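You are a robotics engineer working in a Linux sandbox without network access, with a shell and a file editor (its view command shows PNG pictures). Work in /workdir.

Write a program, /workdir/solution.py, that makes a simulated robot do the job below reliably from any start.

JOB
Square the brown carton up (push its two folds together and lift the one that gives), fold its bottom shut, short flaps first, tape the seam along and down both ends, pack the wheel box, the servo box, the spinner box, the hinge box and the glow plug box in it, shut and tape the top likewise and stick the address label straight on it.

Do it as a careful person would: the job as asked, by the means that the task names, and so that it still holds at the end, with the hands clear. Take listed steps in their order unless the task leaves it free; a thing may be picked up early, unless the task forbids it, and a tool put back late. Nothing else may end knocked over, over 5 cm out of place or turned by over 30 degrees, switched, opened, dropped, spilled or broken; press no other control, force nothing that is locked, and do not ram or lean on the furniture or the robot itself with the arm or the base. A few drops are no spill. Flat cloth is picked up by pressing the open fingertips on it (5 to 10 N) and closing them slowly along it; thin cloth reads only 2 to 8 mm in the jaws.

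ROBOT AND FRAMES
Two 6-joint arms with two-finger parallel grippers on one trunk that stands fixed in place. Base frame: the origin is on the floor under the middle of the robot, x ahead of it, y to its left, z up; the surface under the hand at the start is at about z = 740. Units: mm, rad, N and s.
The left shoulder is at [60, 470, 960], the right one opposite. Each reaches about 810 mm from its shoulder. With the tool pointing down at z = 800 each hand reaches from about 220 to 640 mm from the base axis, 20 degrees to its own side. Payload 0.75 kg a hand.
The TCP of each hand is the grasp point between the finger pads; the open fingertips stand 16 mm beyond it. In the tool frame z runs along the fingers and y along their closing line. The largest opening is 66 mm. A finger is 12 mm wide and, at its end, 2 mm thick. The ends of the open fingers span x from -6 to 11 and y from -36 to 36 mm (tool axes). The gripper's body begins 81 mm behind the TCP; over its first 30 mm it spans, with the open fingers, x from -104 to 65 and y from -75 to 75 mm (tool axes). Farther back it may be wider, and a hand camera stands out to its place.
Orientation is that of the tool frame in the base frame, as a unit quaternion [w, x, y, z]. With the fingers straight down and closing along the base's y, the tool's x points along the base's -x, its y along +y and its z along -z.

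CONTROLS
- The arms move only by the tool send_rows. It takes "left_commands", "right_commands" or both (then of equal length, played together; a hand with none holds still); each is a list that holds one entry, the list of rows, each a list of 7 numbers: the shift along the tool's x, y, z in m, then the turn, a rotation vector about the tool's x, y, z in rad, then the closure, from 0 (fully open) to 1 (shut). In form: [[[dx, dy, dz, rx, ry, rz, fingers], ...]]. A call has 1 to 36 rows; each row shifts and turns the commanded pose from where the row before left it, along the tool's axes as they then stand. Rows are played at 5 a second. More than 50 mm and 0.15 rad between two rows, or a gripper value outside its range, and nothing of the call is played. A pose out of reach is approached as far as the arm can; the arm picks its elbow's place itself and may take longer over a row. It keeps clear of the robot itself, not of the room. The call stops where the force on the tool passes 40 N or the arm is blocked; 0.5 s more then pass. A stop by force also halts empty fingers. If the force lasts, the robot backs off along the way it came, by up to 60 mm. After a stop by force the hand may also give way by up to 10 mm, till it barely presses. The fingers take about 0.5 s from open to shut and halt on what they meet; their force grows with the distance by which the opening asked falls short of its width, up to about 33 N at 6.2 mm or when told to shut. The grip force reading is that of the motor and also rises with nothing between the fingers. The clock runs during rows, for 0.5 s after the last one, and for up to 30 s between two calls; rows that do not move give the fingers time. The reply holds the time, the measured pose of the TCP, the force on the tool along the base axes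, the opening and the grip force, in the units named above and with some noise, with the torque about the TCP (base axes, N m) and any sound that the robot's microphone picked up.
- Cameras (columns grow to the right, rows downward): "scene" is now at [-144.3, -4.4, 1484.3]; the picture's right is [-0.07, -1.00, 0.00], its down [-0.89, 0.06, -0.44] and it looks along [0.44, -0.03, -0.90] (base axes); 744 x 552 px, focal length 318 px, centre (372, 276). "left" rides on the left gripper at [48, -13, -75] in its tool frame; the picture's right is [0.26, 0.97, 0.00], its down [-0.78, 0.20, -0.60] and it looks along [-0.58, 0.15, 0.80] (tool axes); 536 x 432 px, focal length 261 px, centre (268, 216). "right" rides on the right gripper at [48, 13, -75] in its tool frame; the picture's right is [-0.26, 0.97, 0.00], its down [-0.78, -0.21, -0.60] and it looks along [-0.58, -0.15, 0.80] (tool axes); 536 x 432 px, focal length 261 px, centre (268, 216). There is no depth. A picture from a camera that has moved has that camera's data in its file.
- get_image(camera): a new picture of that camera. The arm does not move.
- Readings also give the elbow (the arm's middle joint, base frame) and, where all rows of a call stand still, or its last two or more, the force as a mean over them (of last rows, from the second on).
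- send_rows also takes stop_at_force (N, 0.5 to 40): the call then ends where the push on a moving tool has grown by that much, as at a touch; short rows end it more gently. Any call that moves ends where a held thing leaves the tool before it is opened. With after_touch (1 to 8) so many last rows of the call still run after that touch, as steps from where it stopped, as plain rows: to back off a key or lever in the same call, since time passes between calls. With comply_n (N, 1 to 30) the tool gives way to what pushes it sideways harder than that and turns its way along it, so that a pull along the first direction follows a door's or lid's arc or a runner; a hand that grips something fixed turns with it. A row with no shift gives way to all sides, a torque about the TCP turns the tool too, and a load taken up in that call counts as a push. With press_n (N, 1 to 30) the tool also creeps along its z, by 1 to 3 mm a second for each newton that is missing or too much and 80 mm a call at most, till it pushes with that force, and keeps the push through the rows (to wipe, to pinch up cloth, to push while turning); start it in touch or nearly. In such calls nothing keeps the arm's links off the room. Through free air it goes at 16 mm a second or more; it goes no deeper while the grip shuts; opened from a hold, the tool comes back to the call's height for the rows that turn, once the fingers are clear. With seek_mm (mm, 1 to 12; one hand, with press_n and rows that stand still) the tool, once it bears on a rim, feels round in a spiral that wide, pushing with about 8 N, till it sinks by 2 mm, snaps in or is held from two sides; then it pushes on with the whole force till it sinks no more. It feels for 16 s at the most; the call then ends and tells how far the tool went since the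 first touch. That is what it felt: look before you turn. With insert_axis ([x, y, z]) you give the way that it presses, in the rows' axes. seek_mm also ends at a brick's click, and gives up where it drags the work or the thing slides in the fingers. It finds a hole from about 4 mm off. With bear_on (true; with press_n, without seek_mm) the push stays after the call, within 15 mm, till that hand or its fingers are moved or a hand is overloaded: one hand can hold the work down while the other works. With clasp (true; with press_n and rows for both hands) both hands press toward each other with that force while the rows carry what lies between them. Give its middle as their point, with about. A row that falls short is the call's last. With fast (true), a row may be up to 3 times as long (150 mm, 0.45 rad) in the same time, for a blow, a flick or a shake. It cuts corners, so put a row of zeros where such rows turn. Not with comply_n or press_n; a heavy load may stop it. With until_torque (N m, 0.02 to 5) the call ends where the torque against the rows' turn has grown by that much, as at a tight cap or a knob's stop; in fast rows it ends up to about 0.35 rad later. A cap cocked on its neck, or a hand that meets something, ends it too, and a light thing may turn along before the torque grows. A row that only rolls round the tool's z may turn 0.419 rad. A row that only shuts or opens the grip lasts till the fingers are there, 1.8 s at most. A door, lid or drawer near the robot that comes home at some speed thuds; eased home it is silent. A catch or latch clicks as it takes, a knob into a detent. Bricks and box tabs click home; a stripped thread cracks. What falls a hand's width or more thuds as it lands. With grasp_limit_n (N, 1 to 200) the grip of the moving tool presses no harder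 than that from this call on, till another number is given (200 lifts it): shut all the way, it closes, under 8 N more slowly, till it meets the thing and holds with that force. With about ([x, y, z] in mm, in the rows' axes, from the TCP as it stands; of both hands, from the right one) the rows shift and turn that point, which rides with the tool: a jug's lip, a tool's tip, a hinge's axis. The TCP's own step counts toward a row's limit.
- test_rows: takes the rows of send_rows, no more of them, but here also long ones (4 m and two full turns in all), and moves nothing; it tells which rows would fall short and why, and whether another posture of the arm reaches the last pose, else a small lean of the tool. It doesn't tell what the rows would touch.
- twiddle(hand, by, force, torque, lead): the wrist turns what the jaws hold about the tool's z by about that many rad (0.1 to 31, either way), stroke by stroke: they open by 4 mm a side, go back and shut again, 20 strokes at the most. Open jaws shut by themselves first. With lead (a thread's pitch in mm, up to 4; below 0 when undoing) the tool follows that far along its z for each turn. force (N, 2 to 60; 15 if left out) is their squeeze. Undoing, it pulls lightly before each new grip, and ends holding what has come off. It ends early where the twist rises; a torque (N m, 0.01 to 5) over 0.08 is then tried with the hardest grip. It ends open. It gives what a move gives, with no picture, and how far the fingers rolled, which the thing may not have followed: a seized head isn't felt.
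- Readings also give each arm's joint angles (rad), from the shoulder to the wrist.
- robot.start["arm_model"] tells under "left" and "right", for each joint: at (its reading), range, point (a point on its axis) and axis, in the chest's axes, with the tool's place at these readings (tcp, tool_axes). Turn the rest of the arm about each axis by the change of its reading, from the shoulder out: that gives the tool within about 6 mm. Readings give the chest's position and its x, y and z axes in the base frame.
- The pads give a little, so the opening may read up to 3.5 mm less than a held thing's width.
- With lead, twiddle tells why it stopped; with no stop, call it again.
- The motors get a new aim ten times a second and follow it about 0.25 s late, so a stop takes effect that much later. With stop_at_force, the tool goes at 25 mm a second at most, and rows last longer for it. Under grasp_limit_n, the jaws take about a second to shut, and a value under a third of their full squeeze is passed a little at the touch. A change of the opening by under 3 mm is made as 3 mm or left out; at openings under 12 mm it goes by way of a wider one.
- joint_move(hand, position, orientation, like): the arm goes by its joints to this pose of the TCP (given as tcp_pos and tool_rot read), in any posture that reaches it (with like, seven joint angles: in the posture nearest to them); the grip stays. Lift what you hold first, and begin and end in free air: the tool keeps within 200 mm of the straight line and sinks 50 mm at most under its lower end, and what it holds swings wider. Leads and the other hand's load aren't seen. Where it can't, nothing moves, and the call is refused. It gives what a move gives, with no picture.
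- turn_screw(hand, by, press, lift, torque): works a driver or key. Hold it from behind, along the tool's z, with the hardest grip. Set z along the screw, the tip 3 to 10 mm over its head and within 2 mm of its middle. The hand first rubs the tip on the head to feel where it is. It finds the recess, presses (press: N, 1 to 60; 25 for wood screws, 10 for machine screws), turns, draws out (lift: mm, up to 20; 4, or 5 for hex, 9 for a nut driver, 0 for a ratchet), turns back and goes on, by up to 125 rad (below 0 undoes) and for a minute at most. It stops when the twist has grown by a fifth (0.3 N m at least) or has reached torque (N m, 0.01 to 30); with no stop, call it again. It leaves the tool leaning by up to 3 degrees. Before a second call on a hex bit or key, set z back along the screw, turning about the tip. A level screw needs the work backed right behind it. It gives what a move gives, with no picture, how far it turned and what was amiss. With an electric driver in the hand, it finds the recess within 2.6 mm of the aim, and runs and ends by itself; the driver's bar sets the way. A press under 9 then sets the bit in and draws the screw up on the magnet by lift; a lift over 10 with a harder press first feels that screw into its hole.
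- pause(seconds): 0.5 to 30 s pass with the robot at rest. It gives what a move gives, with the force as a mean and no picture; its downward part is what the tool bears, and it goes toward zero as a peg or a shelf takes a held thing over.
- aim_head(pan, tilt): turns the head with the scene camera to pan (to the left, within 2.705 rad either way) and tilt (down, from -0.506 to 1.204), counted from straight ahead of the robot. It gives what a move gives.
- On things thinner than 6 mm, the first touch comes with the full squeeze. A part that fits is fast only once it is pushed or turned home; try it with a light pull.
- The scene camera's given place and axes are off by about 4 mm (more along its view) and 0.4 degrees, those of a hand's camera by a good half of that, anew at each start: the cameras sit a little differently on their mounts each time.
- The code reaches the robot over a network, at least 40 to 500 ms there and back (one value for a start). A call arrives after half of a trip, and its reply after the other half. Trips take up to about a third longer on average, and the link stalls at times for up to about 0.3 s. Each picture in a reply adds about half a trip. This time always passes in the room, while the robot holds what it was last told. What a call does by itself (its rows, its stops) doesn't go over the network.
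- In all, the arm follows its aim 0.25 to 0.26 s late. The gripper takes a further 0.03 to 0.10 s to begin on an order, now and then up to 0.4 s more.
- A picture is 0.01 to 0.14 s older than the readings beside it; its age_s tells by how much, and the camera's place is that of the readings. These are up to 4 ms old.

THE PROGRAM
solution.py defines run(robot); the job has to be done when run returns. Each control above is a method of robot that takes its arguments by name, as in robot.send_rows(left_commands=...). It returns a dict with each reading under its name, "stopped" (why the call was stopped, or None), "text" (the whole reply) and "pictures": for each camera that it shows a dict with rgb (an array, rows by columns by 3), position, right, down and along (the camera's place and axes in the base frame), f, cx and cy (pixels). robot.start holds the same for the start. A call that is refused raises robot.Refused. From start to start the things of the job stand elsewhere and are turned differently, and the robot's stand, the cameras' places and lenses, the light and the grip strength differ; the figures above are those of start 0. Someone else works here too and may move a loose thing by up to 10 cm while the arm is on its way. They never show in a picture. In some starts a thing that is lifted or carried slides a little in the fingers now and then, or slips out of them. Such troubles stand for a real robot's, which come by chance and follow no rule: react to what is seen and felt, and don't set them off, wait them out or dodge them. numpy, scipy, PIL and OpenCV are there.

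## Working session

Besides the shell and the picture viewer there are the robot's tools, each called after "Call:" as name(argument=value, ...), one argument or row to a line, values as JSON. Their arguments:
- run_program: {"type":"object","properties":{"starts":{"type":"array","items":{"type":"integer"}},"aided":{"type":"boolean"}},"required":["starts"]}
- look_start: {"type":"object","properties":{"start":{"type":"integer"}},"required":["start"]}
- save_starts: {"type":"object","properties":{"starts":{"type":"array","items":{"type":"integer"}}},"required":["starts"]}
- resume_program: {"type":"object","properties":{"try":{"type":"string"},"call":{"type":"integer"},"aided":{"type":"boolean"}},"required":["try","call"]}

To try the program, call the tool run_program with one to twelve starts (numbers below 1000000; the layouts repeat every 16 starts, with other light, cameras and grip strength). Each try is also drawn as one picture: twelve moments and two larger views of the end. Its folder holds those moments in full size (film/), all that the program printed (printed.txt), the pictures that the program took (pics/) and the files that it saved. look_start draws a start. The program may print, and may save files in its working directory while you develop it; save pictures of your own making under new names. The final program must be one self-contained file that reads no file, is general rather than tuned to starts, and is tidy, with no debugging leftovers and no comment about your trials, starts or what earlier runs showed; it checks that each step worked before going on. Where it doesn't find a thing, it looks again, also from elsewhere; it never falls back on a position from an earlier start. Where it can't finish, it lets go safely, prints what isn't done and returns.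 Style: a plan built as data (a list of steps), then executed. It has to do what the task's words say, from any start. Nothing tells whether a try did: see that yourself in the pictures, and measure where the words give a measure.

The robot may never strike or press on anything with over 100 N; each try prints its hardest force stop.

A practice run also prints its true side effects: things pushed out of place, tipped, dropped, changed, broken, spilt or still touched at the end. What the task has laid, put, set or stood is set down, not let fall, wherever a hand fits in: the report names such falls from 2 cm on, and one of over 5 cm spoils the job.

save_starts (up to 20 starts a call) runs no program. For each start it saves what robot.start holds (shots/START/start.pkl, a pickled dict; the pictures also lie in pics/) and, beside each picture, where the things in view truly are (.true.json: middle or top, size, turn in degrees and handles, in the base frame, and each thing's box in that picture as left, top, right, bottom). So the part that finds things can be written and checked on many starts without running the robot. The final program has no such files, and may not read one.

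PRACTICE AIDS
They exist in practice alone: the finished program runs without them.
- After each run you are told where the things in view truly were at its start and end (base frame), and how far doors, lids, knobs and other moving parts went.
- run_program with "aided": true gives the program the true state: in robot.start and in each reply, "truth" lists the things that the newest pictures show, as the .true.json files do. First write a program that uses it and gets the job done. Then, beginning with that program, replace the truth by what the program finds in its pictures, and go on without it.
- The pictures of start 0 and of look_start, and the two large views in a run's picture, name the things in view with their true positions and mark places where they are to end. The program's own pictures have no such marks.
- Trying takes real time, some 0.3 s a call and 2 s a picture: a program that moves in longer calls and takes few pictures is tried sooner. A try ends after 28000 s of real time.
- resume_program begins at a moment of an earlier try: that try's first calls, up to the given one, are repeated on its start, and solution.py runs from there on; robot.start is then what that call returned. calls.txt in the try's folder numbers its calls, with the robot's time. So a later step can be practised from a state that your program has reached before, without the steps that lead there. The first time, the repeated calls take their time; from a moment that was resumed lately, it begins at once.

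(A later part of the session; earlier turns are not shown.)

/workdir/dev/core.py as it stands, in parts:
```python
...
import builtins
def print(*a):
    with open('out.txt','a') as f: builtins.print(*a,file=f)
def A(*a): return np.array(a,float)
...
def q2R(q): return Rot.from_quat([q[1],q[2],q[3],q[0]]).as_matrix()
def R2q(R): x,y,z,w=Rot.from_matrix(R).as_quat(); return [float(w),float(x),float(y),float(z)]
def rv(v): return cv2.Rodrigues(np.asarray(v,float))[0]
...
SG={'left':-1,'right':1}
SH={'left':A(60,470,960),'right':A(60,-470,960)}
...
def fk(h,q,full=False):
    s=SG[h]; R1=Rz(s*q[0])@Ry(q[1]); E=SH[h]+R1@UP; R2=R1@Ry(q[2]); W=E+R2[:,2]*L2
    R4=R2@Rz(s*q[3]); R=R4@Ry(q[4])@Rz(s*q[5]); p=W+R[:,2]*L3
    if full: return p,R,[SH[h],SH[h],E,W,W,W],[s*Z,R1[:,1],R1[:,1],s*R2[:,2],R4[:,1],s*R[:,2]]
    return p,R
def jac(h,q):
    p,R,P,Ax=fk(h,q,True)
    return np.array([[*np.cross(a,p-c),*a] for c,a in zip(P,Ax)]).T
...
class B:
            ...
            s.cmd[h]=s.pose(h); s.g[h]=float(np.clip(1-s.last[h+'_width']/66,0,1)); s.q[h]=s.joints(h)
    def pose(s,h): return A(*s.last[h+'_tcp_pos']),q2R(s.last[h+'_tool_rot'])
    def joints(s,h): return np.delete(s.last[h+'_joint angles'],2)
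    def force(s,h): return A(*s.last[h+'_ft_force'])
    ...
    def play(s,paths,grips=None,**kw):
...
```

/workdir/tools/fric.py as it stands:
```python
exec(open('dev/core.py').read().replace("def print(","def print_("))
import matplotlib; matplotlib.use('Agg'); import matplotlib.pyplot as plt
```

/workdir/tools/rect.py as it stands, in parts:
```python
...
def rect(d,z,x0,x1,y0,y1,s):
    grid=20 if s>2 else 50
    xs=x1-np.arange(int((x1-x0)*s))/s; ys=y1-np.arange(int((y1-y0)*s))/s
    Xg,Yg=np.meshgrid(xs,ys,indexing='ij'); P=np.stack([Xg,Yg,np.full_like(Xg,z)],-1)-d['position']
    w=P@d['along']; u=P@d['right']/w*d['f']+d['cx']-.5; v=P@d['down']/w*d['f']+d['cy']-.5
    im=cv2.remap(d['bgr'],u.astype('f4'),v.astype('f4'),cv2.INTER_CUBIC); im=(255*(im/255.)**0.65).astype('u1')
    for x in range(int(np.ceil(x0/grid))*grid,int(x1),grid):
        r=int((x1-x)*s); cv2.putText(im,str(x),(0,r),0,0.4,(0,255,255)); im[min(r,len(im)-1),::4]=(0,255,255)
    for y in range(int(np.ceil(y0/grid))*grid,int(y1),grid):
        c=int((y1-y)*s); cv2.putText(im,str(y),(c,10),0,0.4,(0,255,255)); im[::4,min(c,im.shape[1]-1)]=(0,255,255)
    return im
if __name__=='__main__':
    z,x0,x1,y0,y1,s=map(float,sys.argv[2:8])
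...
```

View /workdir/v/a.png

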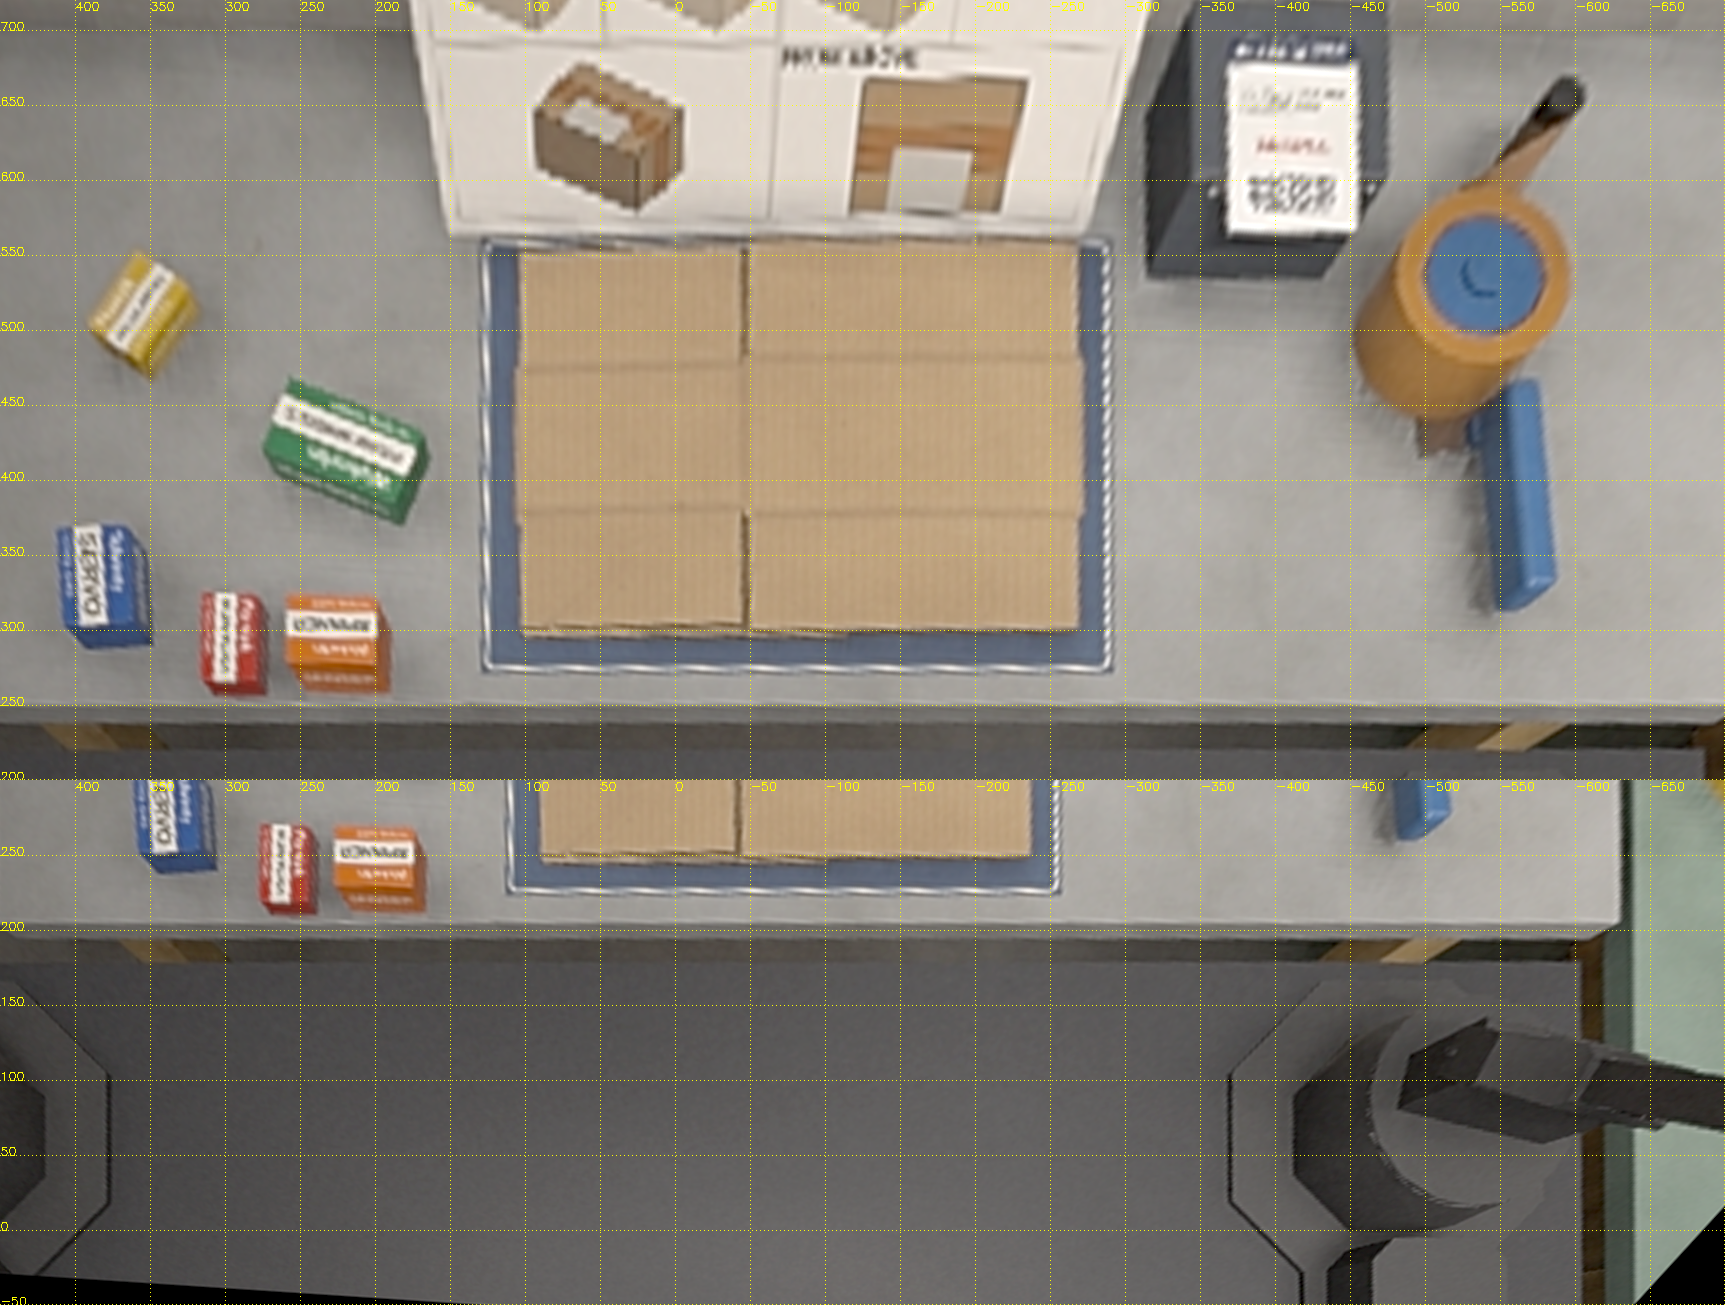

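```bash
cd /workdir
cat > tools/cal.py <<'E'
exec(open('/workdir/dev/core.py').read().replace("def print(","def print_("))
import glob,sys
from scipy.optimize import least_squares
from scipy.ndimage import map_coordinates
def sample(img,uv): return cv2.remap(img,(uv[...,0]-.5).astype('f4'),(uv[...,1]-.5).astype('f4'),cv2.INTER_LINEAR,borderValue=0)
def proj(pos,C,pic,P):
    c=(P-pos)@C; return c[...,:2]/np.maximum(c[...,2:],1)*pic['f']+[pic['cx'],pic['cy']]
def matpts(m):
    cx,cy,hx,hy=m; P=[];N=[]
    for sx in (-1,1):
        for t in np.linspace(-.97,.97,40): P.append((cx+sx*hx,cy+t*hy,740.3));N.append((-sx,0,0))
        for t in np.linspace(-.96,.96,28): P.append((cx+t*hx,cy+sx*hy,740.3));N.append((0,-sx,0))
    return np.array(P),np.array(N,float)
def measure(pic,pos,C,m,W):
    P,N=matpts(m); rgb=cv2.GaussianBlur(pic['rgb'].astype('f4'),(0,0),0.7); lum=rgb.mean(2); blue=(rgb[...,2]-rgb[...,0])/(rgb.sum(2)+20)
    uv=proj(pos,C,pic,P); t=proj(pos,C,pic,P+np.cross(N,Z))-uv; t/=np.linalg.norm(t,axis=1)[:,None]; n=t[:,::-1]*[1,-1]
    sc=((proj(pos,C,pic,P+N)-uv)*n).sum(1); n*=np.sign(sc)[:,None]; sc=abs(sc)
    s=np.arange(-W,W+.1,.5); H,Wd=lum.shape
    def prof(img,off): return sum(sample(img,uv[:,None]+n[:,None]*(s[None]+off[:,None])[...,None]+t[:,None]*k) for k in(-1.5,0,1.5))/3
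    d=np.maximum(1.6,2.5*sc)
    l0,l1,l2=prof(lum,0*d),prof(lum,d),prof(lum,-d)
    score=(2*l0-l1-l2)/(l0+20)*(prof(blue,1.6*d)>0.04)*(np.minimum(l0-l1,l0-l2)>0)
    k=score.argmax(1);i=np.arange(len(k));ok=(score[i,k]>0.15)&(k>0)&(k<len(s)-1); k=np.clip(k,1,len(s)-2)
    r=2*l0-l1-l2; a,b,c=r[i,k-1],r[i,k],r[i,k+1]; off=s[k]+.5*np.clip(.5*(a-c)/np.minimum(a-2*b+c,-1e-6),-1,1)
    hit=uv+n*off[:,None]; ok&=(hit>6).all(1)&(hit<[Wd-6,H-6]).all(1)&((P-pos)@C[:,2]>50)
    return np.where(ok)[0],hit[ok],n[ok]
def load(run):
    D=[]
    for f in sorted(glob.glob(f'/workdir/runs/{run}/pic*.pkl')):
        cam,nl,pic,rd,_=pickle.load(open(f,'rb'))
        C=np.column_stack([pic['right'],pic['down'],pic['along']]); d=dict(cam=cam,pic=pic,rd=rd,C=Rot.from_matrix(C).as_matrix(),pos=np.array(pic['position']),nl=nl)
        if cam!='scene': d['q']=np.delete(rd[cam+'_joint angles'],2); d['p']=A(*rd[cam+'_tcp_pos']); d['R']=q2R(rd[cam+'_tool_rot'])
        D.append(d)
    return D
if __name__=='__main__':
    run=sys.argv[1]; D=[d for d in load(run) if d['cam']!='scene']; m=A(415,-85,141.5,206.5)
    for d in D:
        x=np.zeros(6)
        def cam(x): return d['pos']+x[:3],rv(x[3:]/1000)@d['C']
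        for W in (22,12,5,3):
            idx,hit,n=measure(d['pic'],*cam(x),m,W); P=matpts(m)[0][idx]
            f=lambda x:np.r_[((proj(*cam(x),d['pic'],P)-hit)*n).sum(1),x[:3]/40,x[3:]/200]
            r=least_squares(f,x,loss='soft_l1' if W>10 else 'cauchy',f_scale=max(.4,W/10)); x=r.x
        d['x']=x; d['obs']=(idx,hit,n); cov=np.linalg.inv(r.jac.T@r.jac)*.09
        pos,C=cam(x); Rt=C@d['C'].T; tcp=pos+Rt@(d['p']-d['pos'])
        print(d['cam'][0],len(idx),'%.2f'%np.median(abs(r.fun)),d['q'].round(1),'tcp',(tcp-d['p']).round(1),'rot',deg(x[3:]/1000).round(1),'tool',deg(d['R'].T@x[3:]/1000).round(1),np.sqrt(np.diag(cov))[:3].max().round(1))
    for d in D: d['pic']={k:v for k,v in d['pic'].items() if k!='rgb'}
    pickle.dump(D,open(f'/workdir/runs/{run}/cal.pkl','wb'))
E
python3 tools/cal.py 006_start2 | awk 'NR%2==0'; python3 tools/cal.py 006_start13 > /dev/null
```

```text
l 26 0.03 [ 0.9  0.5  1.4  0.5  1.1 -0.2] tcp [ 5.3 -1.6  0.5] rot [-0.3 -2.2 -3.1] tool [-0.9 -0.1  3.7] 12.0
l 55 0.02 [ 0.9  0.5  1.4  0.   0.4 -2.5] tcp [ -5.8 -34.3  -3.2] rot [ 4.9 -3.4 -5.2] tool [ 1.3 -1.4  7.7] 3.2
l 71 0.01 [1.  0.6 1.  0.3 1.3 0.6] tcp [-0.2  0.1 -8.3] rot [ 1.6 -4.3 -2.3] tool [-3.  -2.2  3.6] 10.4
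l 80 0.01 [ 0.9  0.8  0.9 -0.2  1.7 -1.1] tcp [ 4.8 -4.3 -0.7] rot [ 2.6 -3.8 -2.8] tool [-2.6  4.3  1.9] 1.1
l 58 0.02 [ 0.8  0.8  0.7  0.3  1.8 -0.2] tcp [ 1.7 -0.6 -8.5] rot [ 2.5 -3.7 -2. ] tool [-4.6  1.1  1.2] 1.2
l 67 0.03 [ 0.9  0.4  1.6 -0.3  0.3 -2.7] tcp [-10.4 -14.8   0.6] rot [ 2.8 -4.3 -4. ] tool [0.  1.1 6.4] 0.5
l 57 0.01 [ 1.1  0.5  1.6 -1.1  0.4 -1.5] tcp [-13.6 -16.9   1.3] rot [ 2.3 -3.8 -5. ] tool [-1.6  1.4  6.3] 0.7
l 56 0.02 [ 0.9  0.2  1.7  0.2  1.3 -0.2] tcp [ 4.3  1.1 -3.8] rot [ 2.8 -3.5 -3.6] tool [-4.3  1.2  3.6] 11.4
l 60 0.01 [ 0.8  0.1  2.2  1.5  0.7 -0.2] tcp [-13.6  -0.  -12.7] rot [ 3.1 -3.4 -4.3] tool [-3.6  1.1  5. ] 1.6
l 86 0.03 [ 1.   0.6  1.3 -0.7  0.9 -1.9] tcp [ -2.2 -14.8   5.4] rot [ 2.9 -4.  -4. ] tool [-0.2  3.8  5. ] 0.4
l 22 0.01 [ 1.2  0.7  1.5 -1.5  0.7 -1.8] tcp [ 4.6 -5.5 -2.6] rot [-0.  -3.4 -5.2] tool [-1.5  4.7  3.7] 12.0
l 32 0.02 [ 1.   0.3  1.9 -0.9  0.5 -0.7] tcp [ -5.1 -14.2   3.8] rot [ 2.6 -3.3 -4.9] tool [-1.8 -0.1  6.2] 8.8
l 61 0.02 [ 1.2  0.6  1.2 -0.1  0.6  2. ] tcp [-8.9 -6.7 -3.8] rot [ 1.4 -4.7 -3.6] tool [ 1.2 -1.5  5.8] 1.6
l 23 0.04 [ 1.1  0.5  1.8 -1.7  0.7 -0.9] tcp [ -0.6 -14.5   5.3] rot [ 0.5 -0.1 -4.4] tool [-3.6 -0.4  2.6] 9.3
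r 53 0.06 [0.8 0.4 1.8 1.5 0.3 0.8] tcp [-7.6  2.9  0.2] rot [-1.  -0.7 -0.3] tool [-0.3 -1.1 -0.7] 1.8
r 70 0.03 [0.9 0.3 1.7 0.3 1.1 0.5] tcp [-3.   3.8  0.9] rot [ 0.1 -2.4 -0.5] tool [ 0.5 -2.4 -0.1] 0.9
r 60 0.02 [ 1.1  0.   2.5 -1.1  0.8 -0.2] tcp [-6.4 13.9  5. ] rot [ 1.9 -0.1  2.1] tool [ 1.9 -2.  -0.4] 4.7
r 59 0.04 [0.6 0.6 1.3 0.7 1.4 1. ] tcp [-4.6  2.1 -2.4] rot [-1.2 -1.8 -1. ] tool [-0.4 -2.3  0.4] 1.4
r 98 0.06 [0.4 0.1 1.9 1.1 0.8 1.6] tcp [-4.2  2.3  0.1] rot [-1.4 -0.8 -0.6] tool [-1.2 -1.2 -0.5] 0.8
r 57 0.02 [ 1.  -0.2  2.4 -1.1  0.6 -0.8] tcp [-7.1 10.   2.9] rot [ 2.5 -0.6  2.2] tool [ 3.1 -1.4  0.2] 6.1
r 36 0.02 [ 0.7  0.2  2.  -0.1  0.6 -1.6] tcp [-1.4  6.2  4.4] rot [ 1.3 -2.3  0.5] tool [ 2.6  0.5 -0.5] 8.7
r 38 0.11 [ 1.4  0.6  1.9 -1.6  1.2 -0.6] tcp [-8.5 10.3  4.6] rot [3.8 2.2 3. ] tool [ 3.7 -2.6  2.8] 9.3
r 95 0.03 [ 1.1  0.3  1.5 -0.4  1.7 -0.5] tcp [-0.6  7.1  3.6] rot [ 1.3 -3.2  0.6] tool [ 3.  -1.3  1.2] 0.8
r 55 0.01 [ 0.5  0.1  2.2  1.7  0.9 -0. ] tcp [-9.9 -0.6 -5. ] rot [-1.9  0.1  0.2] tool [ 1.6 -1.1 -0.2] 9.1
r 59 0.02 [0.6 0.1 2.  1.1 1.  0.3] tcp [-6.1 -2.  -4.8] rot [-1.3 -1.  -0.5] tool [ 0.7 -1.6 -0.2] 3.0
r 88 0.03 [ 1.3  0.   2.1 -0.9  1.3 -0.4] tcp [-4.2 12.7  5.8] rot [ 2.3 -1.6  2. ] tool [ 3.  -1.6  0.8] 0.6
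r 21 0.01 [ 1.4  0.4  1.5 -1.   1.3 -1.2] tcp [-2.   1.1 -0.4] rot [-0.1  0.5  1.9] tool [ 1.5 -0.5 -1.2] 12.0
r 50 0.02 [ 1.4  0.3  1.8 -0.9  1.6 -0.5] tcp [  5.8   5.5 -37.5] rot [ 0.3 -0.9  1.8] tool [ 2.  -0.3 -0.4] 11.4
r 69 0.03 [ 0.8  0.1  1.8 -0.6  1.2 -1.3] tcp [1.8 8.3 6.7] rot [ 1.  -2.7  1. ] tool [2.9 1.  0.3] 1.0
```

```bash
cd /workdir; cat > tools/cal2.py <<'E'
import sys; sys.argv.append('')
exec(open('/workdir/tools/cal.py').read().split("if __name__")[0])
def gtorque(h,q):
    # unit-ish gravity torques (N m) from rough link masses
    p,R,P,Ax=fk(h,q,True); S,E,W=P[0],P[2],P[3]
    bodies=[(1,S+(E-S)*.65,.8),(2,E+(W-E)*.35,.32),(3,E+(W-E)*.8,.41),(4,W+R[:,2]*45,.12),(5,W+R[:,2]*85-R[:,0]*10,.55)]
    return np.array([sum(Ax[j]@np.cross((c-P[j])/1000,-9.81*m*Z) for k,c,m in bodies if k>=j) for j in range(6)])
def fit(run,h,use,verbose=True):
    D=[d for d in load(run) if d['cam']==h]; L=pickle.load(open(f'/workdir/runs/{run}/log.pkl','rb'))
    for d in D:
        d['g']=gtorque(h,d['q']); d['Cp']=d['R'].T@(d['pos']-d['p']); d['CR']=d['R'].T@d['C']
        J=jac(h,d['q']);J[:3]/=1000; d['tau']=J.T@np.r_[d['rd'][h+'_ft_force'],d['rd'][h+'_ft_torque']]
        d['dir']=np.tanh((L[d['nl']-1][0][h]-L[d['nl']-2][0][h])/0.02)
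        d['fp'],d['fR']=fk(h,d['q'])
    m0=A(415,-85,141.5,206.5)
    # x: off6 mount6 sag6 back6 dir6 mat4 base6
    sig=np.r_[[60]*6,[3]*3,[6]*3,[20]*6,[20]*6,[20]*6,.01,.01,2,2,[5]*3,[10]*3]
    for k,sl in dict(sag=slice(12,18),back=slice(18,24),dir=slice(24,30),base=slice(34,40)).items():
        if k not in use: sig[sl]=1e-3
    def cam(x,d):
        q=d['q']+(x[:6]+x[12:18]*d['g']+x[18:24]*np.tanh(d['g']/0.03)+x[24:30]*d['dir'])/1000
        p,R=fk(h,q); p=p+d['p']-d['fp']; R=R@d['fR'].T@d['R']; Rb=rv(x[37:40]/1000); p=SH[h]+Rb@(p-SH[h])+x[34:37]; R=Rb@R
        return p+R@(d['Cp']+x[6:9]),R@rv(x[9:12]/1000)@d['CR']
    x=np.zeros(40)
    for W in (30,20,10,4,3):
        for d in D: d['obs']=measure(d['pic'],*cam(x,d),m0+x[30:34],W)
        def f(z):
            x=z*sig; P=matpts(m0+x[30:34])[0]
            return np.concatenate([((proj(*cam(x,d),d['pic'],P[d['obs'][0]])-d['obs'][1])*d['obs'][2]).sum(1) for d in D]+[z*2])
        r=least_squares(f,x/sig,loss='soft_l1',f_scale=max(.5,W/10),max_nfev=12); x=r.x*sig
    e=r.fun[:-40]; print(run,h,use,'n',len(e),'med %.2f p90 %.2f'%(np.median(abs(e)),np.percentile(abs(e),90)))
    print('   off',x[:6].round(1),'mount',x[6:12].round(1),'mat',x[30:34].round(1))
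    for k,sl in dict(sag=slice(12,18),back=slice(18,24),dir=slice(24,30),base=slice(34,40)).items():
        if k in use: print('  ',k,x[sl].round(1))
    return D,x,cam
if __name__=='__main__':
  for use in ((),('sag','back','dir','base')):
    for run in ('006_start2','006_start13'):
        for h in SG: fit(run,h,use)
E
time python3 tools/cal2.py
```

```text
006_start2 left () n 1544 med 0.23 p90 0.59
   off [ 25.5   4.4   1.6 -74.8 -15.4 -17.2] mount [-0.6  3.2  1.2  2.5  5.3  0.2] mat [ 0.   0.  -0.7 -0.1]
006_start2 right () n 1857 med 0.30 p90 0.78
   off [ 19.6   4.   -5.8 -33.3 -30.3  32.2] mount [ 1.  -0.8 -0.2  0.5 -2.3  0.3] mat [ 0.   0.  -4.  -1.4]
006_start13 left () n 1442 med 0.27 p90 0.72
   off [  6.4   5.9  -8.1 -33.9  25.4 -30.1] mount [ 1.9 -0.4 -1.  -0.6  0.5  0.2] mat [-0.   0.   0.2  1. ]
006_start13 right () n 1792 med 0.24 p90 0.65
   off [ 14.    1.   -4.1 -21.4  -1.   25.3] mount [-0.2  0.9 -0.9 -2.  -1.3 -0.4] mat [ 0.  -0.  -1.6 -1.7]
006_start2 left ('sag', 'back', 'dir', 'base') n 1536 med 0.10 p90 0.26
   off [ 22.5   7.6   2.7 -75.6 -15.3 -18.9] mount [-0.1  3.1  1.1  1.1  3.8  0.1] mat [ 0.   0.  -0.5 -0.5]
   sag [-0.  -0.3 -1.  -4.7 -1.8 -0.1]
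   back [-0.   0.8  0.3  0.1  0.  -0.4]
   dir [-0.  -0.1 -0.1 -0.1  0.1 -0.1]
   base [-2.9 -2.3  0.5  3.4 -3.6 -0.3]
006_start2 right ('sag', 'back', 'dir', 'base') n 1869 med 0.09 p90 0.25
   off [ 12.5   0.3  -6.  -34.7 -31.8  27.2] mount [ 1.3 -1.1  0.4  2.  -0.7  0. ] mat [ 0.  -0.  -0.6 -0.6]
   sag [ 0.  -0.  -0.1  1.9  0.3 -0.4]
   back [-0.   0.  -0.6  0.1 -0.1 -0.9]
   dir [ 0.   0.2 -0.  -0.1 -0.1 -0.2]
   base [-6.8  0.3  0.1  1.1  3.7  0.3]
006_start13 left ('sag', 'back', 'dir', 'base') n 1449 med 0.10 p90 0.25
   off [ 10.2   0.2  -2.4 -32.1  27.4 -27.1] mount [ 1.6 -0.7 -1.6 -0.7 -0.6  0.3] mat [-0.   0.  -0.9 -0.9]
   sag [ 0.   0.3 -0.1  0.2  0.5 -0.4]
   back [ 0.   0.  -0.3 -0.1 -0.2  0.2]
   dir [-0.  -0.1  0.1  0.1  0.1 -0. ]
   base [ 4.2 -1.7 -2.4  0.4 -1.  -0.3]
006_start13 right ('sag', 'back', 'dir', 'base') n 1792 med 0.07 p90 0.20
   off [  7.2  -2.4  -5.7 -23.1  -1.1  19.8] mount [-0.   0.9 -0.8 -0.2  0.3  0.1] mat [ 0.  -0.  -0.9 -1. ]
   sag [-0.  -0.3  0.5  2.9 -1.3  0.5]
   back [ 0.  -0.3 -0.6 -0.2  0.2  0.4]
   dir [ 0.1 -0.2 -0.2  0.  -0.1  0. ]
   base [-2.2  0.9  1.5  0.1 10.1  0.2]
real	0m40.454s
user	0m58.338s
sys	0m1.043s
```

```bash
cd /workdir
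cat > dev/e5.py <<'E'
def run(robot):
    b=B(robot); rng=np.random.default_rng(1)
    for k in range(3):
        for h in SG:
            q=[A(.75,.35,1.45,0.2,1.0,0.1),A(.3,.0,1.9,-.6,1.0,0.5),A(.6,.7,0.8,0.8,1.0,-0.5)][k]
            p,R=fk(h,q); print(p)
            b.last=robot.joint_move(hand=h,position=p.tolist(),orientation=R2q(R),like=np.insert(q,2,0).tolist()); b.cmd[h]=(p,R); b.q[h]=q
            print('JM',(b.joints(h)-q)*1000,b.last['t'],[l for l in b.last['text'].split('\n') if not l.startswith(('t:','left_','right_','left joints','right joints','chest','head','stops so'))])
        q0={h:b.q[h].copy() for h in SG}
        for i in range(24):
            n=int(rng.choice([2,4,8])); amp=rng.choice([.03,.06,.09]); P={}
            for h in SG:
                q=q0[h]+rng.uniform(-amp,amp,6)*[1,.7,.7,1,1,1]; P[h]=[fk(h,b.q[h]+(q-b.q[h])*(j+1)/(n+2)) for j in range(n+2)]
            b.play(P)
            if i%4==0: b.play({h:[b.cmd[h]]*3 for h in SG})
E
cat dev/core.py dev/e5.py > solution.py
```

```text
(no output)
```

Call:
run_program(
  starts=[13,14],
  aided=true,
)

```text
start 13: the program crashed; ended at 132 s after 66 calls; force stops 0; side effects: none; picture: runs/007_start13/film.png
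truly, at the start (base frame, mm): wheel box middle [444.0, 395.0, 753.0], turned 22.0 degrees; brown carton inside top [375.0, -10.0, 818.0], turned -90.0 degrees; servo box middle [499.0, 232.0, 755.0], turned 60.0 degrees; spinner box middle [543.0, 343.0, 760.0], turned -84.0 degrees; hinge box middle [404.0, 263.0, 750.0], turned -158.0 degrees; glow plug box middle [286.0, 374.0, 751.0], turned 120.0 degrees; address label middle [555.0, -375.0, 815.0], turned -90.0 degrees; blue tape gun middle [454.0, -518.0, 769.0], turned 5.0 degrees; round cowl middle [400.0, -850.0, 784.0], turned -90.0 degrees; speed controller middle [240.0, -850.0, 747.0], turned -90.0 degrees; label feeder middle [581.0, -375.0, 777.0], turned -90.0 degrees
truly, at the end (base frame, mm): wheel box middle [444.0, 395.0, 753.0], turned 22.0 degrees; brown carton inside top [375.0, -10.0, 818.0], turned -90.0 degrees; servo box middle [499.0, 232.0, 755.0], turned 60.0 degrees; spinner box middle [543.0, 343.0, 760.0], turned -84.0 degrees; hinge box middle [404.0, 263.0, 750.0], turned -158.0 degrees; glow plug box middle [286.0, 374.0, 751.0], turned 120.0 degrees; address label middle [555.0, -375.0, 815.0], turned -90.0 degrees; blue tape gun middle [454.0, -518.0, 769.0], turned 5.0 degrees; carton leaflet middle [627.0, -65.0, 885.0], turned -90.0 degrees; label feeder middle [581.0, -375.0, 777.0], turned -90.0 degrees; brown carton left top flap middle [505.0, 25.0, 748.0], turned to 0.0 degrees (shut 90.0, open 0.0); brown carton front top flap middle [509.0, -10.0, 742.0], turned to 0.0 degrees (shut 90.0, open 0.0); brown carton left wall middle [420.0, 25.0, 748.0], turned to 2.0 degrees (shut 90.0, open 0.0); brown carton back top flap middle [509.0, -160.0, 751.0], turned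 to 0.0 degrees (shut 90.0, open 0.0); brown carton back wall middle [420.0, -160.0, 751.0], turned to 178.0 degrees (shut 90.0, open 0.0); brown carton left bottom flap middle [335.0, 25.0, 748.0], turned to 0.0 degrees (shut 90.0, open 0.0)
truly, parts that move: brown carton left wall turns from 90 (shut) to 0 (open) degrees: 2 at the start, 2 to 2 on the way, 2 at the end; brown carton left bottom flap turns from 90 (shut) to 0 (open) degrees: 0 at the start, 0 to 0 on the way, 0 at the end; brown carton left top flap turns from 90 (shut) to 0 (open) degrees: 0 at the start, 0 to 0 on the way, 0 at the end; brown carton front bottom flap turns from 90 (shut) to 0 (open) degrees: 0 at the start, 0 to 0 on the way, 0 at the end; brown carton front top flap turns from 90 (shut) to 0 (open) degrees: 0 at the start, 0 to 0 on the way, 0 at the end; brown carton back wall turns from 90 (shut) to 0 (open) degrees: 178 at the start, 178 to 178 on the way, 178 at the end; brown carton back bottom flap turns from 90 (shut) to 0 (open) degrees: 0 at the start, 0 to 0 on the way, 0 at the end; brown carton back top flap turns from 90 (shut) to 0 (open) degrees: 0 at the start, 0 to 0 on the way, 0 at the end
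Traceback (most recent call last):
  File "solution.py", line 127, in run
    b.last=robot.joint_move(hand=h,position=p.tolist(),orientation=R2q(R),like=np.insert(q,2,0).tolist()); b.cmd[h]=(p,R); b.q[h]=q
           ~~~~~~~~~~~~~~~~^^^^^^^^^^^^^^^^^^^^^^^^^^^^^^^^^^^^^^^^^^^^^^^^^^^^^^^^^^^^^^^^^^^^^^^^^^^^^^
Refused: it found no way there; nothing moved

start 14: the program crashed; ended at 130 s after 66 calls; force stops 0; side effects: none; picture: runs/007_start14/film.png
truly, at the start (base frame, mm): brown carton middle [450.0, 114.0, 742.0], turned -76.0 degrees; wheel box middle [656.0, 260.0, 753.0], turned -4.0 degrees; brown carton inside top [406.0, 103.0, 818.0], turned -76.0 degrees; servo box middle [417.0, 490.0, 755.0], turned -84.0 degrees; spinner box middle [635.0, 359.0, 760.0], turned -164.0 degrees; hinge box middle [527.0, 392.0, 750.0], turned 118.0 degrees; glow plug box middle [485.0, 292.0, 751.0], turned -8.0 degrees; address label middle [654.0, -303.0, 815.0], turned -93.0 degrees; brown carton back bottom flap middle [400.0, -54.0, 751.0], turned to 0.0 degrees (shut 90.0, open 0.0); brown carton back wall middle [486.0, -32.0, 751.0], turned to 178.0 degrees (shut 90.0, open 0.0); brown carton front bottom flap middle [363.0, 92.0, 742.0], turned to 0.0 degrees (shut 90.0, open 0.0); brown carton left bottom flap middle [359.0, 127.0, 748.0], turned to 0.0 degrees (shut 90.0, open 0.0); brown carton left wall middle [441.0, 148.0, 748.0], turned to 2.0 degrees (shut 90.0, open 0.0); brown carton back top flap middle [572.0, -10.0, 751.0], turned to 0.0 degrees (shut 90.0, open 0.0); brown carton front top flap middle [536.0, 135.0, 742.0], turned to 0.0 degrees (shut 90.0, open 0.0); brown carton left top flap middle [523.0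, 168.0, 748.0], turned to 0.0 degrees (shut 90.0, open 0.0)
truly, at the end (base frame, mm): brown carton middle [450.0, 114.0, 742.0], turned -76.0 degrees; wheel box middle [656.0, 260.0, 753.0], turned -4.0 degrees; brown carton inside top [406.0, 103.0, 818.0], turned -76.0 degrees; servo box middle [417.0, 490.0, 755.0], turned -84.0 degrees; spinner box middle [635.0, 359.0, 760.0], turned -164.0 degrees; hinge box middle [527.0, 392.0, 750.0], turned 118.0 degrees; glow plug box middle [485.0, 292.0, 751.0], turned -8.0 degrees; address label middle [654.0, -303.0, 815.0], turned -93.0 degrees; blue tape gun middle [560.0, -464.0, 769.0], turned 3.0 degrees; carton leaflet middle [727.0, -15.0, 885.0], turned -90.0 degrees; brown carton back top flap middle [572.0, -10.0, 751.0], turned to 0.0 degrees (shut 90.0, open 0.0); brown carton back wall middle [486.0, -32.0, 751.0], turned to 178.0 degrees (shut 90.0, open 0.0); label feeder middle [680.0, -304.0, 777.0], turned -93.0 degrees; brown carton back bottom flap middle [400.0, -54.0, 751.0], turned to 0.0 degrees (shut 90.0, open 0.0); brown carton front top flap middle [536.0, 135.0, 742.0], turned to 0.0 degrees (shut 90.0, open 0.0); brown carton left top flap middle [523.0, 168.0, 748.0], turned to 0.0 degrees (shut 90.0, open 0.0)
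truly, parts that move: brown carton back bottom flap turns from 90 (shut) to 0 (open) degrees: 0 at the start, 0 to 0 on the way, 0 at the end; brown carton back wall turns from 90 (shut) to 0 (open) degrees: 178 at the start, 178 to 178 on the way, 178 at the end; brown carton front bottom flap turns from 90 (shut) to 0 (open) degrees: 0 at the start, 0 to 0 on the way, 0 at the end; brown carton left bottom flap turns from 90 (shut) to 0 (open) degrees: 0 at the start, 0 to 0 on the way, 0 at the end; brown carton left wall turns from 90 (shut) to 0 (open) degrees: 2 at the start, 2 to 2 on the way, 2 at the end; brown carton back top flap turns from 90 (shut) to 0 (open) degrees: 0 at the start, 0 to 0 on the way, 0 at the end; brown carton front top flap turns from 90 (shut) to 0 (open) degrees: 0 at the start, 0 to 0 on the way, 0 at the end; brown carton left top flap turns from 90 (shut) to 0 (open) degrees: 0 at the start, 0 to 0 on the way, 0 at the end
Traceback (most recent call last):
  File "solution.py", line 127, in run
    b.last=robot.joint_move(hand=h,position=p.tolist(),orientation=R2q(R),like=np.insert(q,2,0).tolist()); b.cmd[h]=(p,R); b.q[h]=q
           ~~~~~~~~~~~~~~~~^^^^^^^^^^^^^^^^^^^^^^^^^^^^^^^^^^^^^^^^^^^^^^^^^^^^^^^^^^^^^^^^^^^^^^^^^^^^^^
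Refused: it found no way there; nothing moved
```

```bash
cd /workdir; grep -h "JM\|TEXT" runs/007_start13/out.txt | cut -c1-200; python3 - <<'E'
exec(open('/workdir/tools/cal2.py').read().split("def fit")[0])
for run in ('007_start13','007_start14'):
  L=pickle.load(open(f'runs/{run}/log.pkl','rb'))
  for h in SG:
    Q=np.array([l[0][h] for l in L]);M=np.array([np.delete(l[1][h+'_joint angles'],2) for l in L])
    dm=np.diff(M,axis=0);E=(M-Q)[1:]*1000; seg=(np.arange(len(L))//30)[1:]
    still=(np.abs(np.diff(Q,axis=0)).max(1)<1e-6)
    print(run,h,'creep',np.abs(dm[still]).mean(0)*1000)
    for k in range(3):
        o=''
        for j in range(6):
            p=(dm[:,j]>0.012)&(seg==k)&(dm[:,j]<.2);n=(dm[:,j]<-0.012)&(seg==k)&(dm[:,j]>-.2)
            o+='| %3.0f(%1.0f) %3.0f(%1.0f) '%(E[p,j].mean(),E[p,j].std(),E[n,j].mean(),E[n,j].std())
        print(o,gtorque(h,Q[k*30+5])[1:5].round(1))
E
```

```text
JM [-3.  4. 13. -6.  9.  6.] 1.5 []
JM [-3.  4. 11. -3.  9. -6.] 3.9 []
JM [  4.  37.  -1.  10.  -2. -10.] 65.2 []
JM [ 2. 35. -1. 12. -2. -8.] 67.1 []
JM [-3.  7. 15. -6.  5.  3.] 131.3 []
007_start13 left creep [0.83 1.   1.33 0.67 0.17 0.42]
|  -5(1)   1(2) |   2(2)  42(0) |   1(5)  16(6) |  -4(3)   3(2) |  -2(4)   3(3) |  -5(3)  -1(3)  [ 6.4  3.4 -0.1  0.2]
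|  -4(2)   3(2) |   0(2)  36(1) |  -0(3)  14(3) |   2(2)   7(3) |  -2(2)   3(4) |  -6(4)   1(3)  [4.2 3.3 0.2 0.1]<stdin>:13: RuntimeWarning: Mean of empty slice.
numpy/_core/_methods.py:144: RuntimeWarning: invalid value encountered in scalar divide
  ret = ret.dtype.type(ret / rcount)
numpy/_core/_methods.py:222: RuntimeWarning: Degrees of freedom <= 0 for slice
  ret = _var(a, axis=axis, dtype=dtype, out=out, ddof=ddof,
numpy/_core/_methods.py:180: RuntimeWarning: invalid value encountered in divide
  arrmean = um.true_divide(arrmean, div, out=arrmean,
numpy/_core/_methods.py:214: RuntimeWarning: invalid value encountered in scalar divide
  ret = ret.dtype.type(ret / rcount)
Traceback (most recent call last):
  File "<stdin>", line 14, in <module>
IndexError: index 65 is out of bounds for axis 0 with size 60
```

```bash
cd /workdir; for d in runs/00[3-7]*; do echo $d $(stat -c %y $d/solution.py | cut -c12-19) $(stat -c %y $d/film.png | cut -c12-19) $(stat -c %y $d/printed.txt | cut -c12-19) $(stat -c %y $d/log.pkl 2>/dev/null| cut -c12-19) $(stat -c %y $d/pic000.pkl 2>/dev/null| cut -c12-19) $(stat -c %w $d | cut -c12-19); done;  python3 - <<'E' 2>/dev/null
exec(open('/workdir/tools/cal2.py').read().split("def fit")[0])
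for run in ('007_start13','007_start14'):
  L=pickle.load(open(f'runs/{run}/log.pkl','rb'))
  for h in SG:
    Q=np.array([l[0][h] for l in L]);M=np.array([np.delete(l[1][h+'_joint angles'],2) for l in L])
    dm=np.diff(M,axis=0);E=(M-Q)[1:]*1000; seg=(np.arange(len(L))//30)[1:]
    for k in range(2):
        o=''
        for j in range(6):
            p=(dm[:,j]>0.012)&(seg==k)&(dm[:,j]<.2);n=(dm[:,j]<-0.012)&(seg==k)&(dm[:,j]>-.2)
            o+='| %3.0f(%1.0f) %3.0f(%1.0f) '%(E[p,j].mean(),E[p,j].std(),E[n,j].mean(),E[n,j].std())
        print(h[0],o,gtorque(h,Q[k*30+5])[1:5].round(1))
E
```

```text
runs/003_start2 20:21:55 00:00:00 20:22:28 20:21:55
runs/004_start2 20:25:39 00:00:00 20:26:59 20:25:39
runs/005_start2 20:30:35 00:00:00 20:32:13 20:32:04 20:30:35
runs/006_start13 20:34:46 00:00:00 20:34:47 20:40:26 20:34:51 20:34:46
runs/006_start2 20:34:45 00:00:00 20:34:46 20:40:19 20:34:52 20:34:45
runs/007_start13 20:46:17 00:00:00 20:50:08 20:50:02 20:46:17
runs/007_start14 20:46:17 00:00:00 20:50:06 20:49:59 20:46:17
l |  -5(1)   1(2) |   2(2)  42(0) |   1(5)  16(6) |  -4(3)   3(2) |  -2(4)   3(3) |  -5(3)  -1(3)  [ 6.4  3.4 -0.1  0.2]
l |  -4(2)   3(2) |   0(2)  36(1) |  -0(3)  14(3) |   2(2)   7(3) |  -2(2)   3(4) |  -6(4)   1(3)  [4.2 3.3 0.2 0.1]
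r |  -2(1)   2(2) |   6(3)  47(1) |   0(3)  12(3) |  -4(3)   3(2) |  -2(2)   7(2) |  -3(2)   4(4)  [ 6.4  3.4 -0.1  0.2]
r |  -3(2)   5(2) |   1(1)  35(1) |  -1(3)  14(3) |  -1(2)   8(3) |  -3(3)   5(2) |  -2(4)   1(4)  [4.3 3.4 0.2 0.1]
l |  -3(2)   1(1) |   1(3)  39(3) |   1(5)  17(7) |  -6(2)   0(3) |  -5(6)   3(6) |  -4(4)  -1(3)  [ 6.4  3.4 -0.1  0.2]
l |  -3(3)   1(2) |   2(2)  32(1) |  -0(2)  15(1) |  -1(3)   7(3) |  -3(3)   4(2) |  -4(4)   0(4)  [4.2 3.3 0.2 0.1]
r |  -3(1)   3(2) |   3(2)  46(0) |  -2(3)  13(2) |  -3(4)   2(2) |  -0(4)   7(3) |  -4(4)   2(3)  [ 6.4  3.4 -0.1  0.2]
r |  -1(2)   4(2) |   0(1)  34(2) |   1(3)  16(3) |   1(2)   6(3) |  -3(2)   5(5) |  -3(4)   3(3)  [4.3 3.4 0.2 0.1]
```

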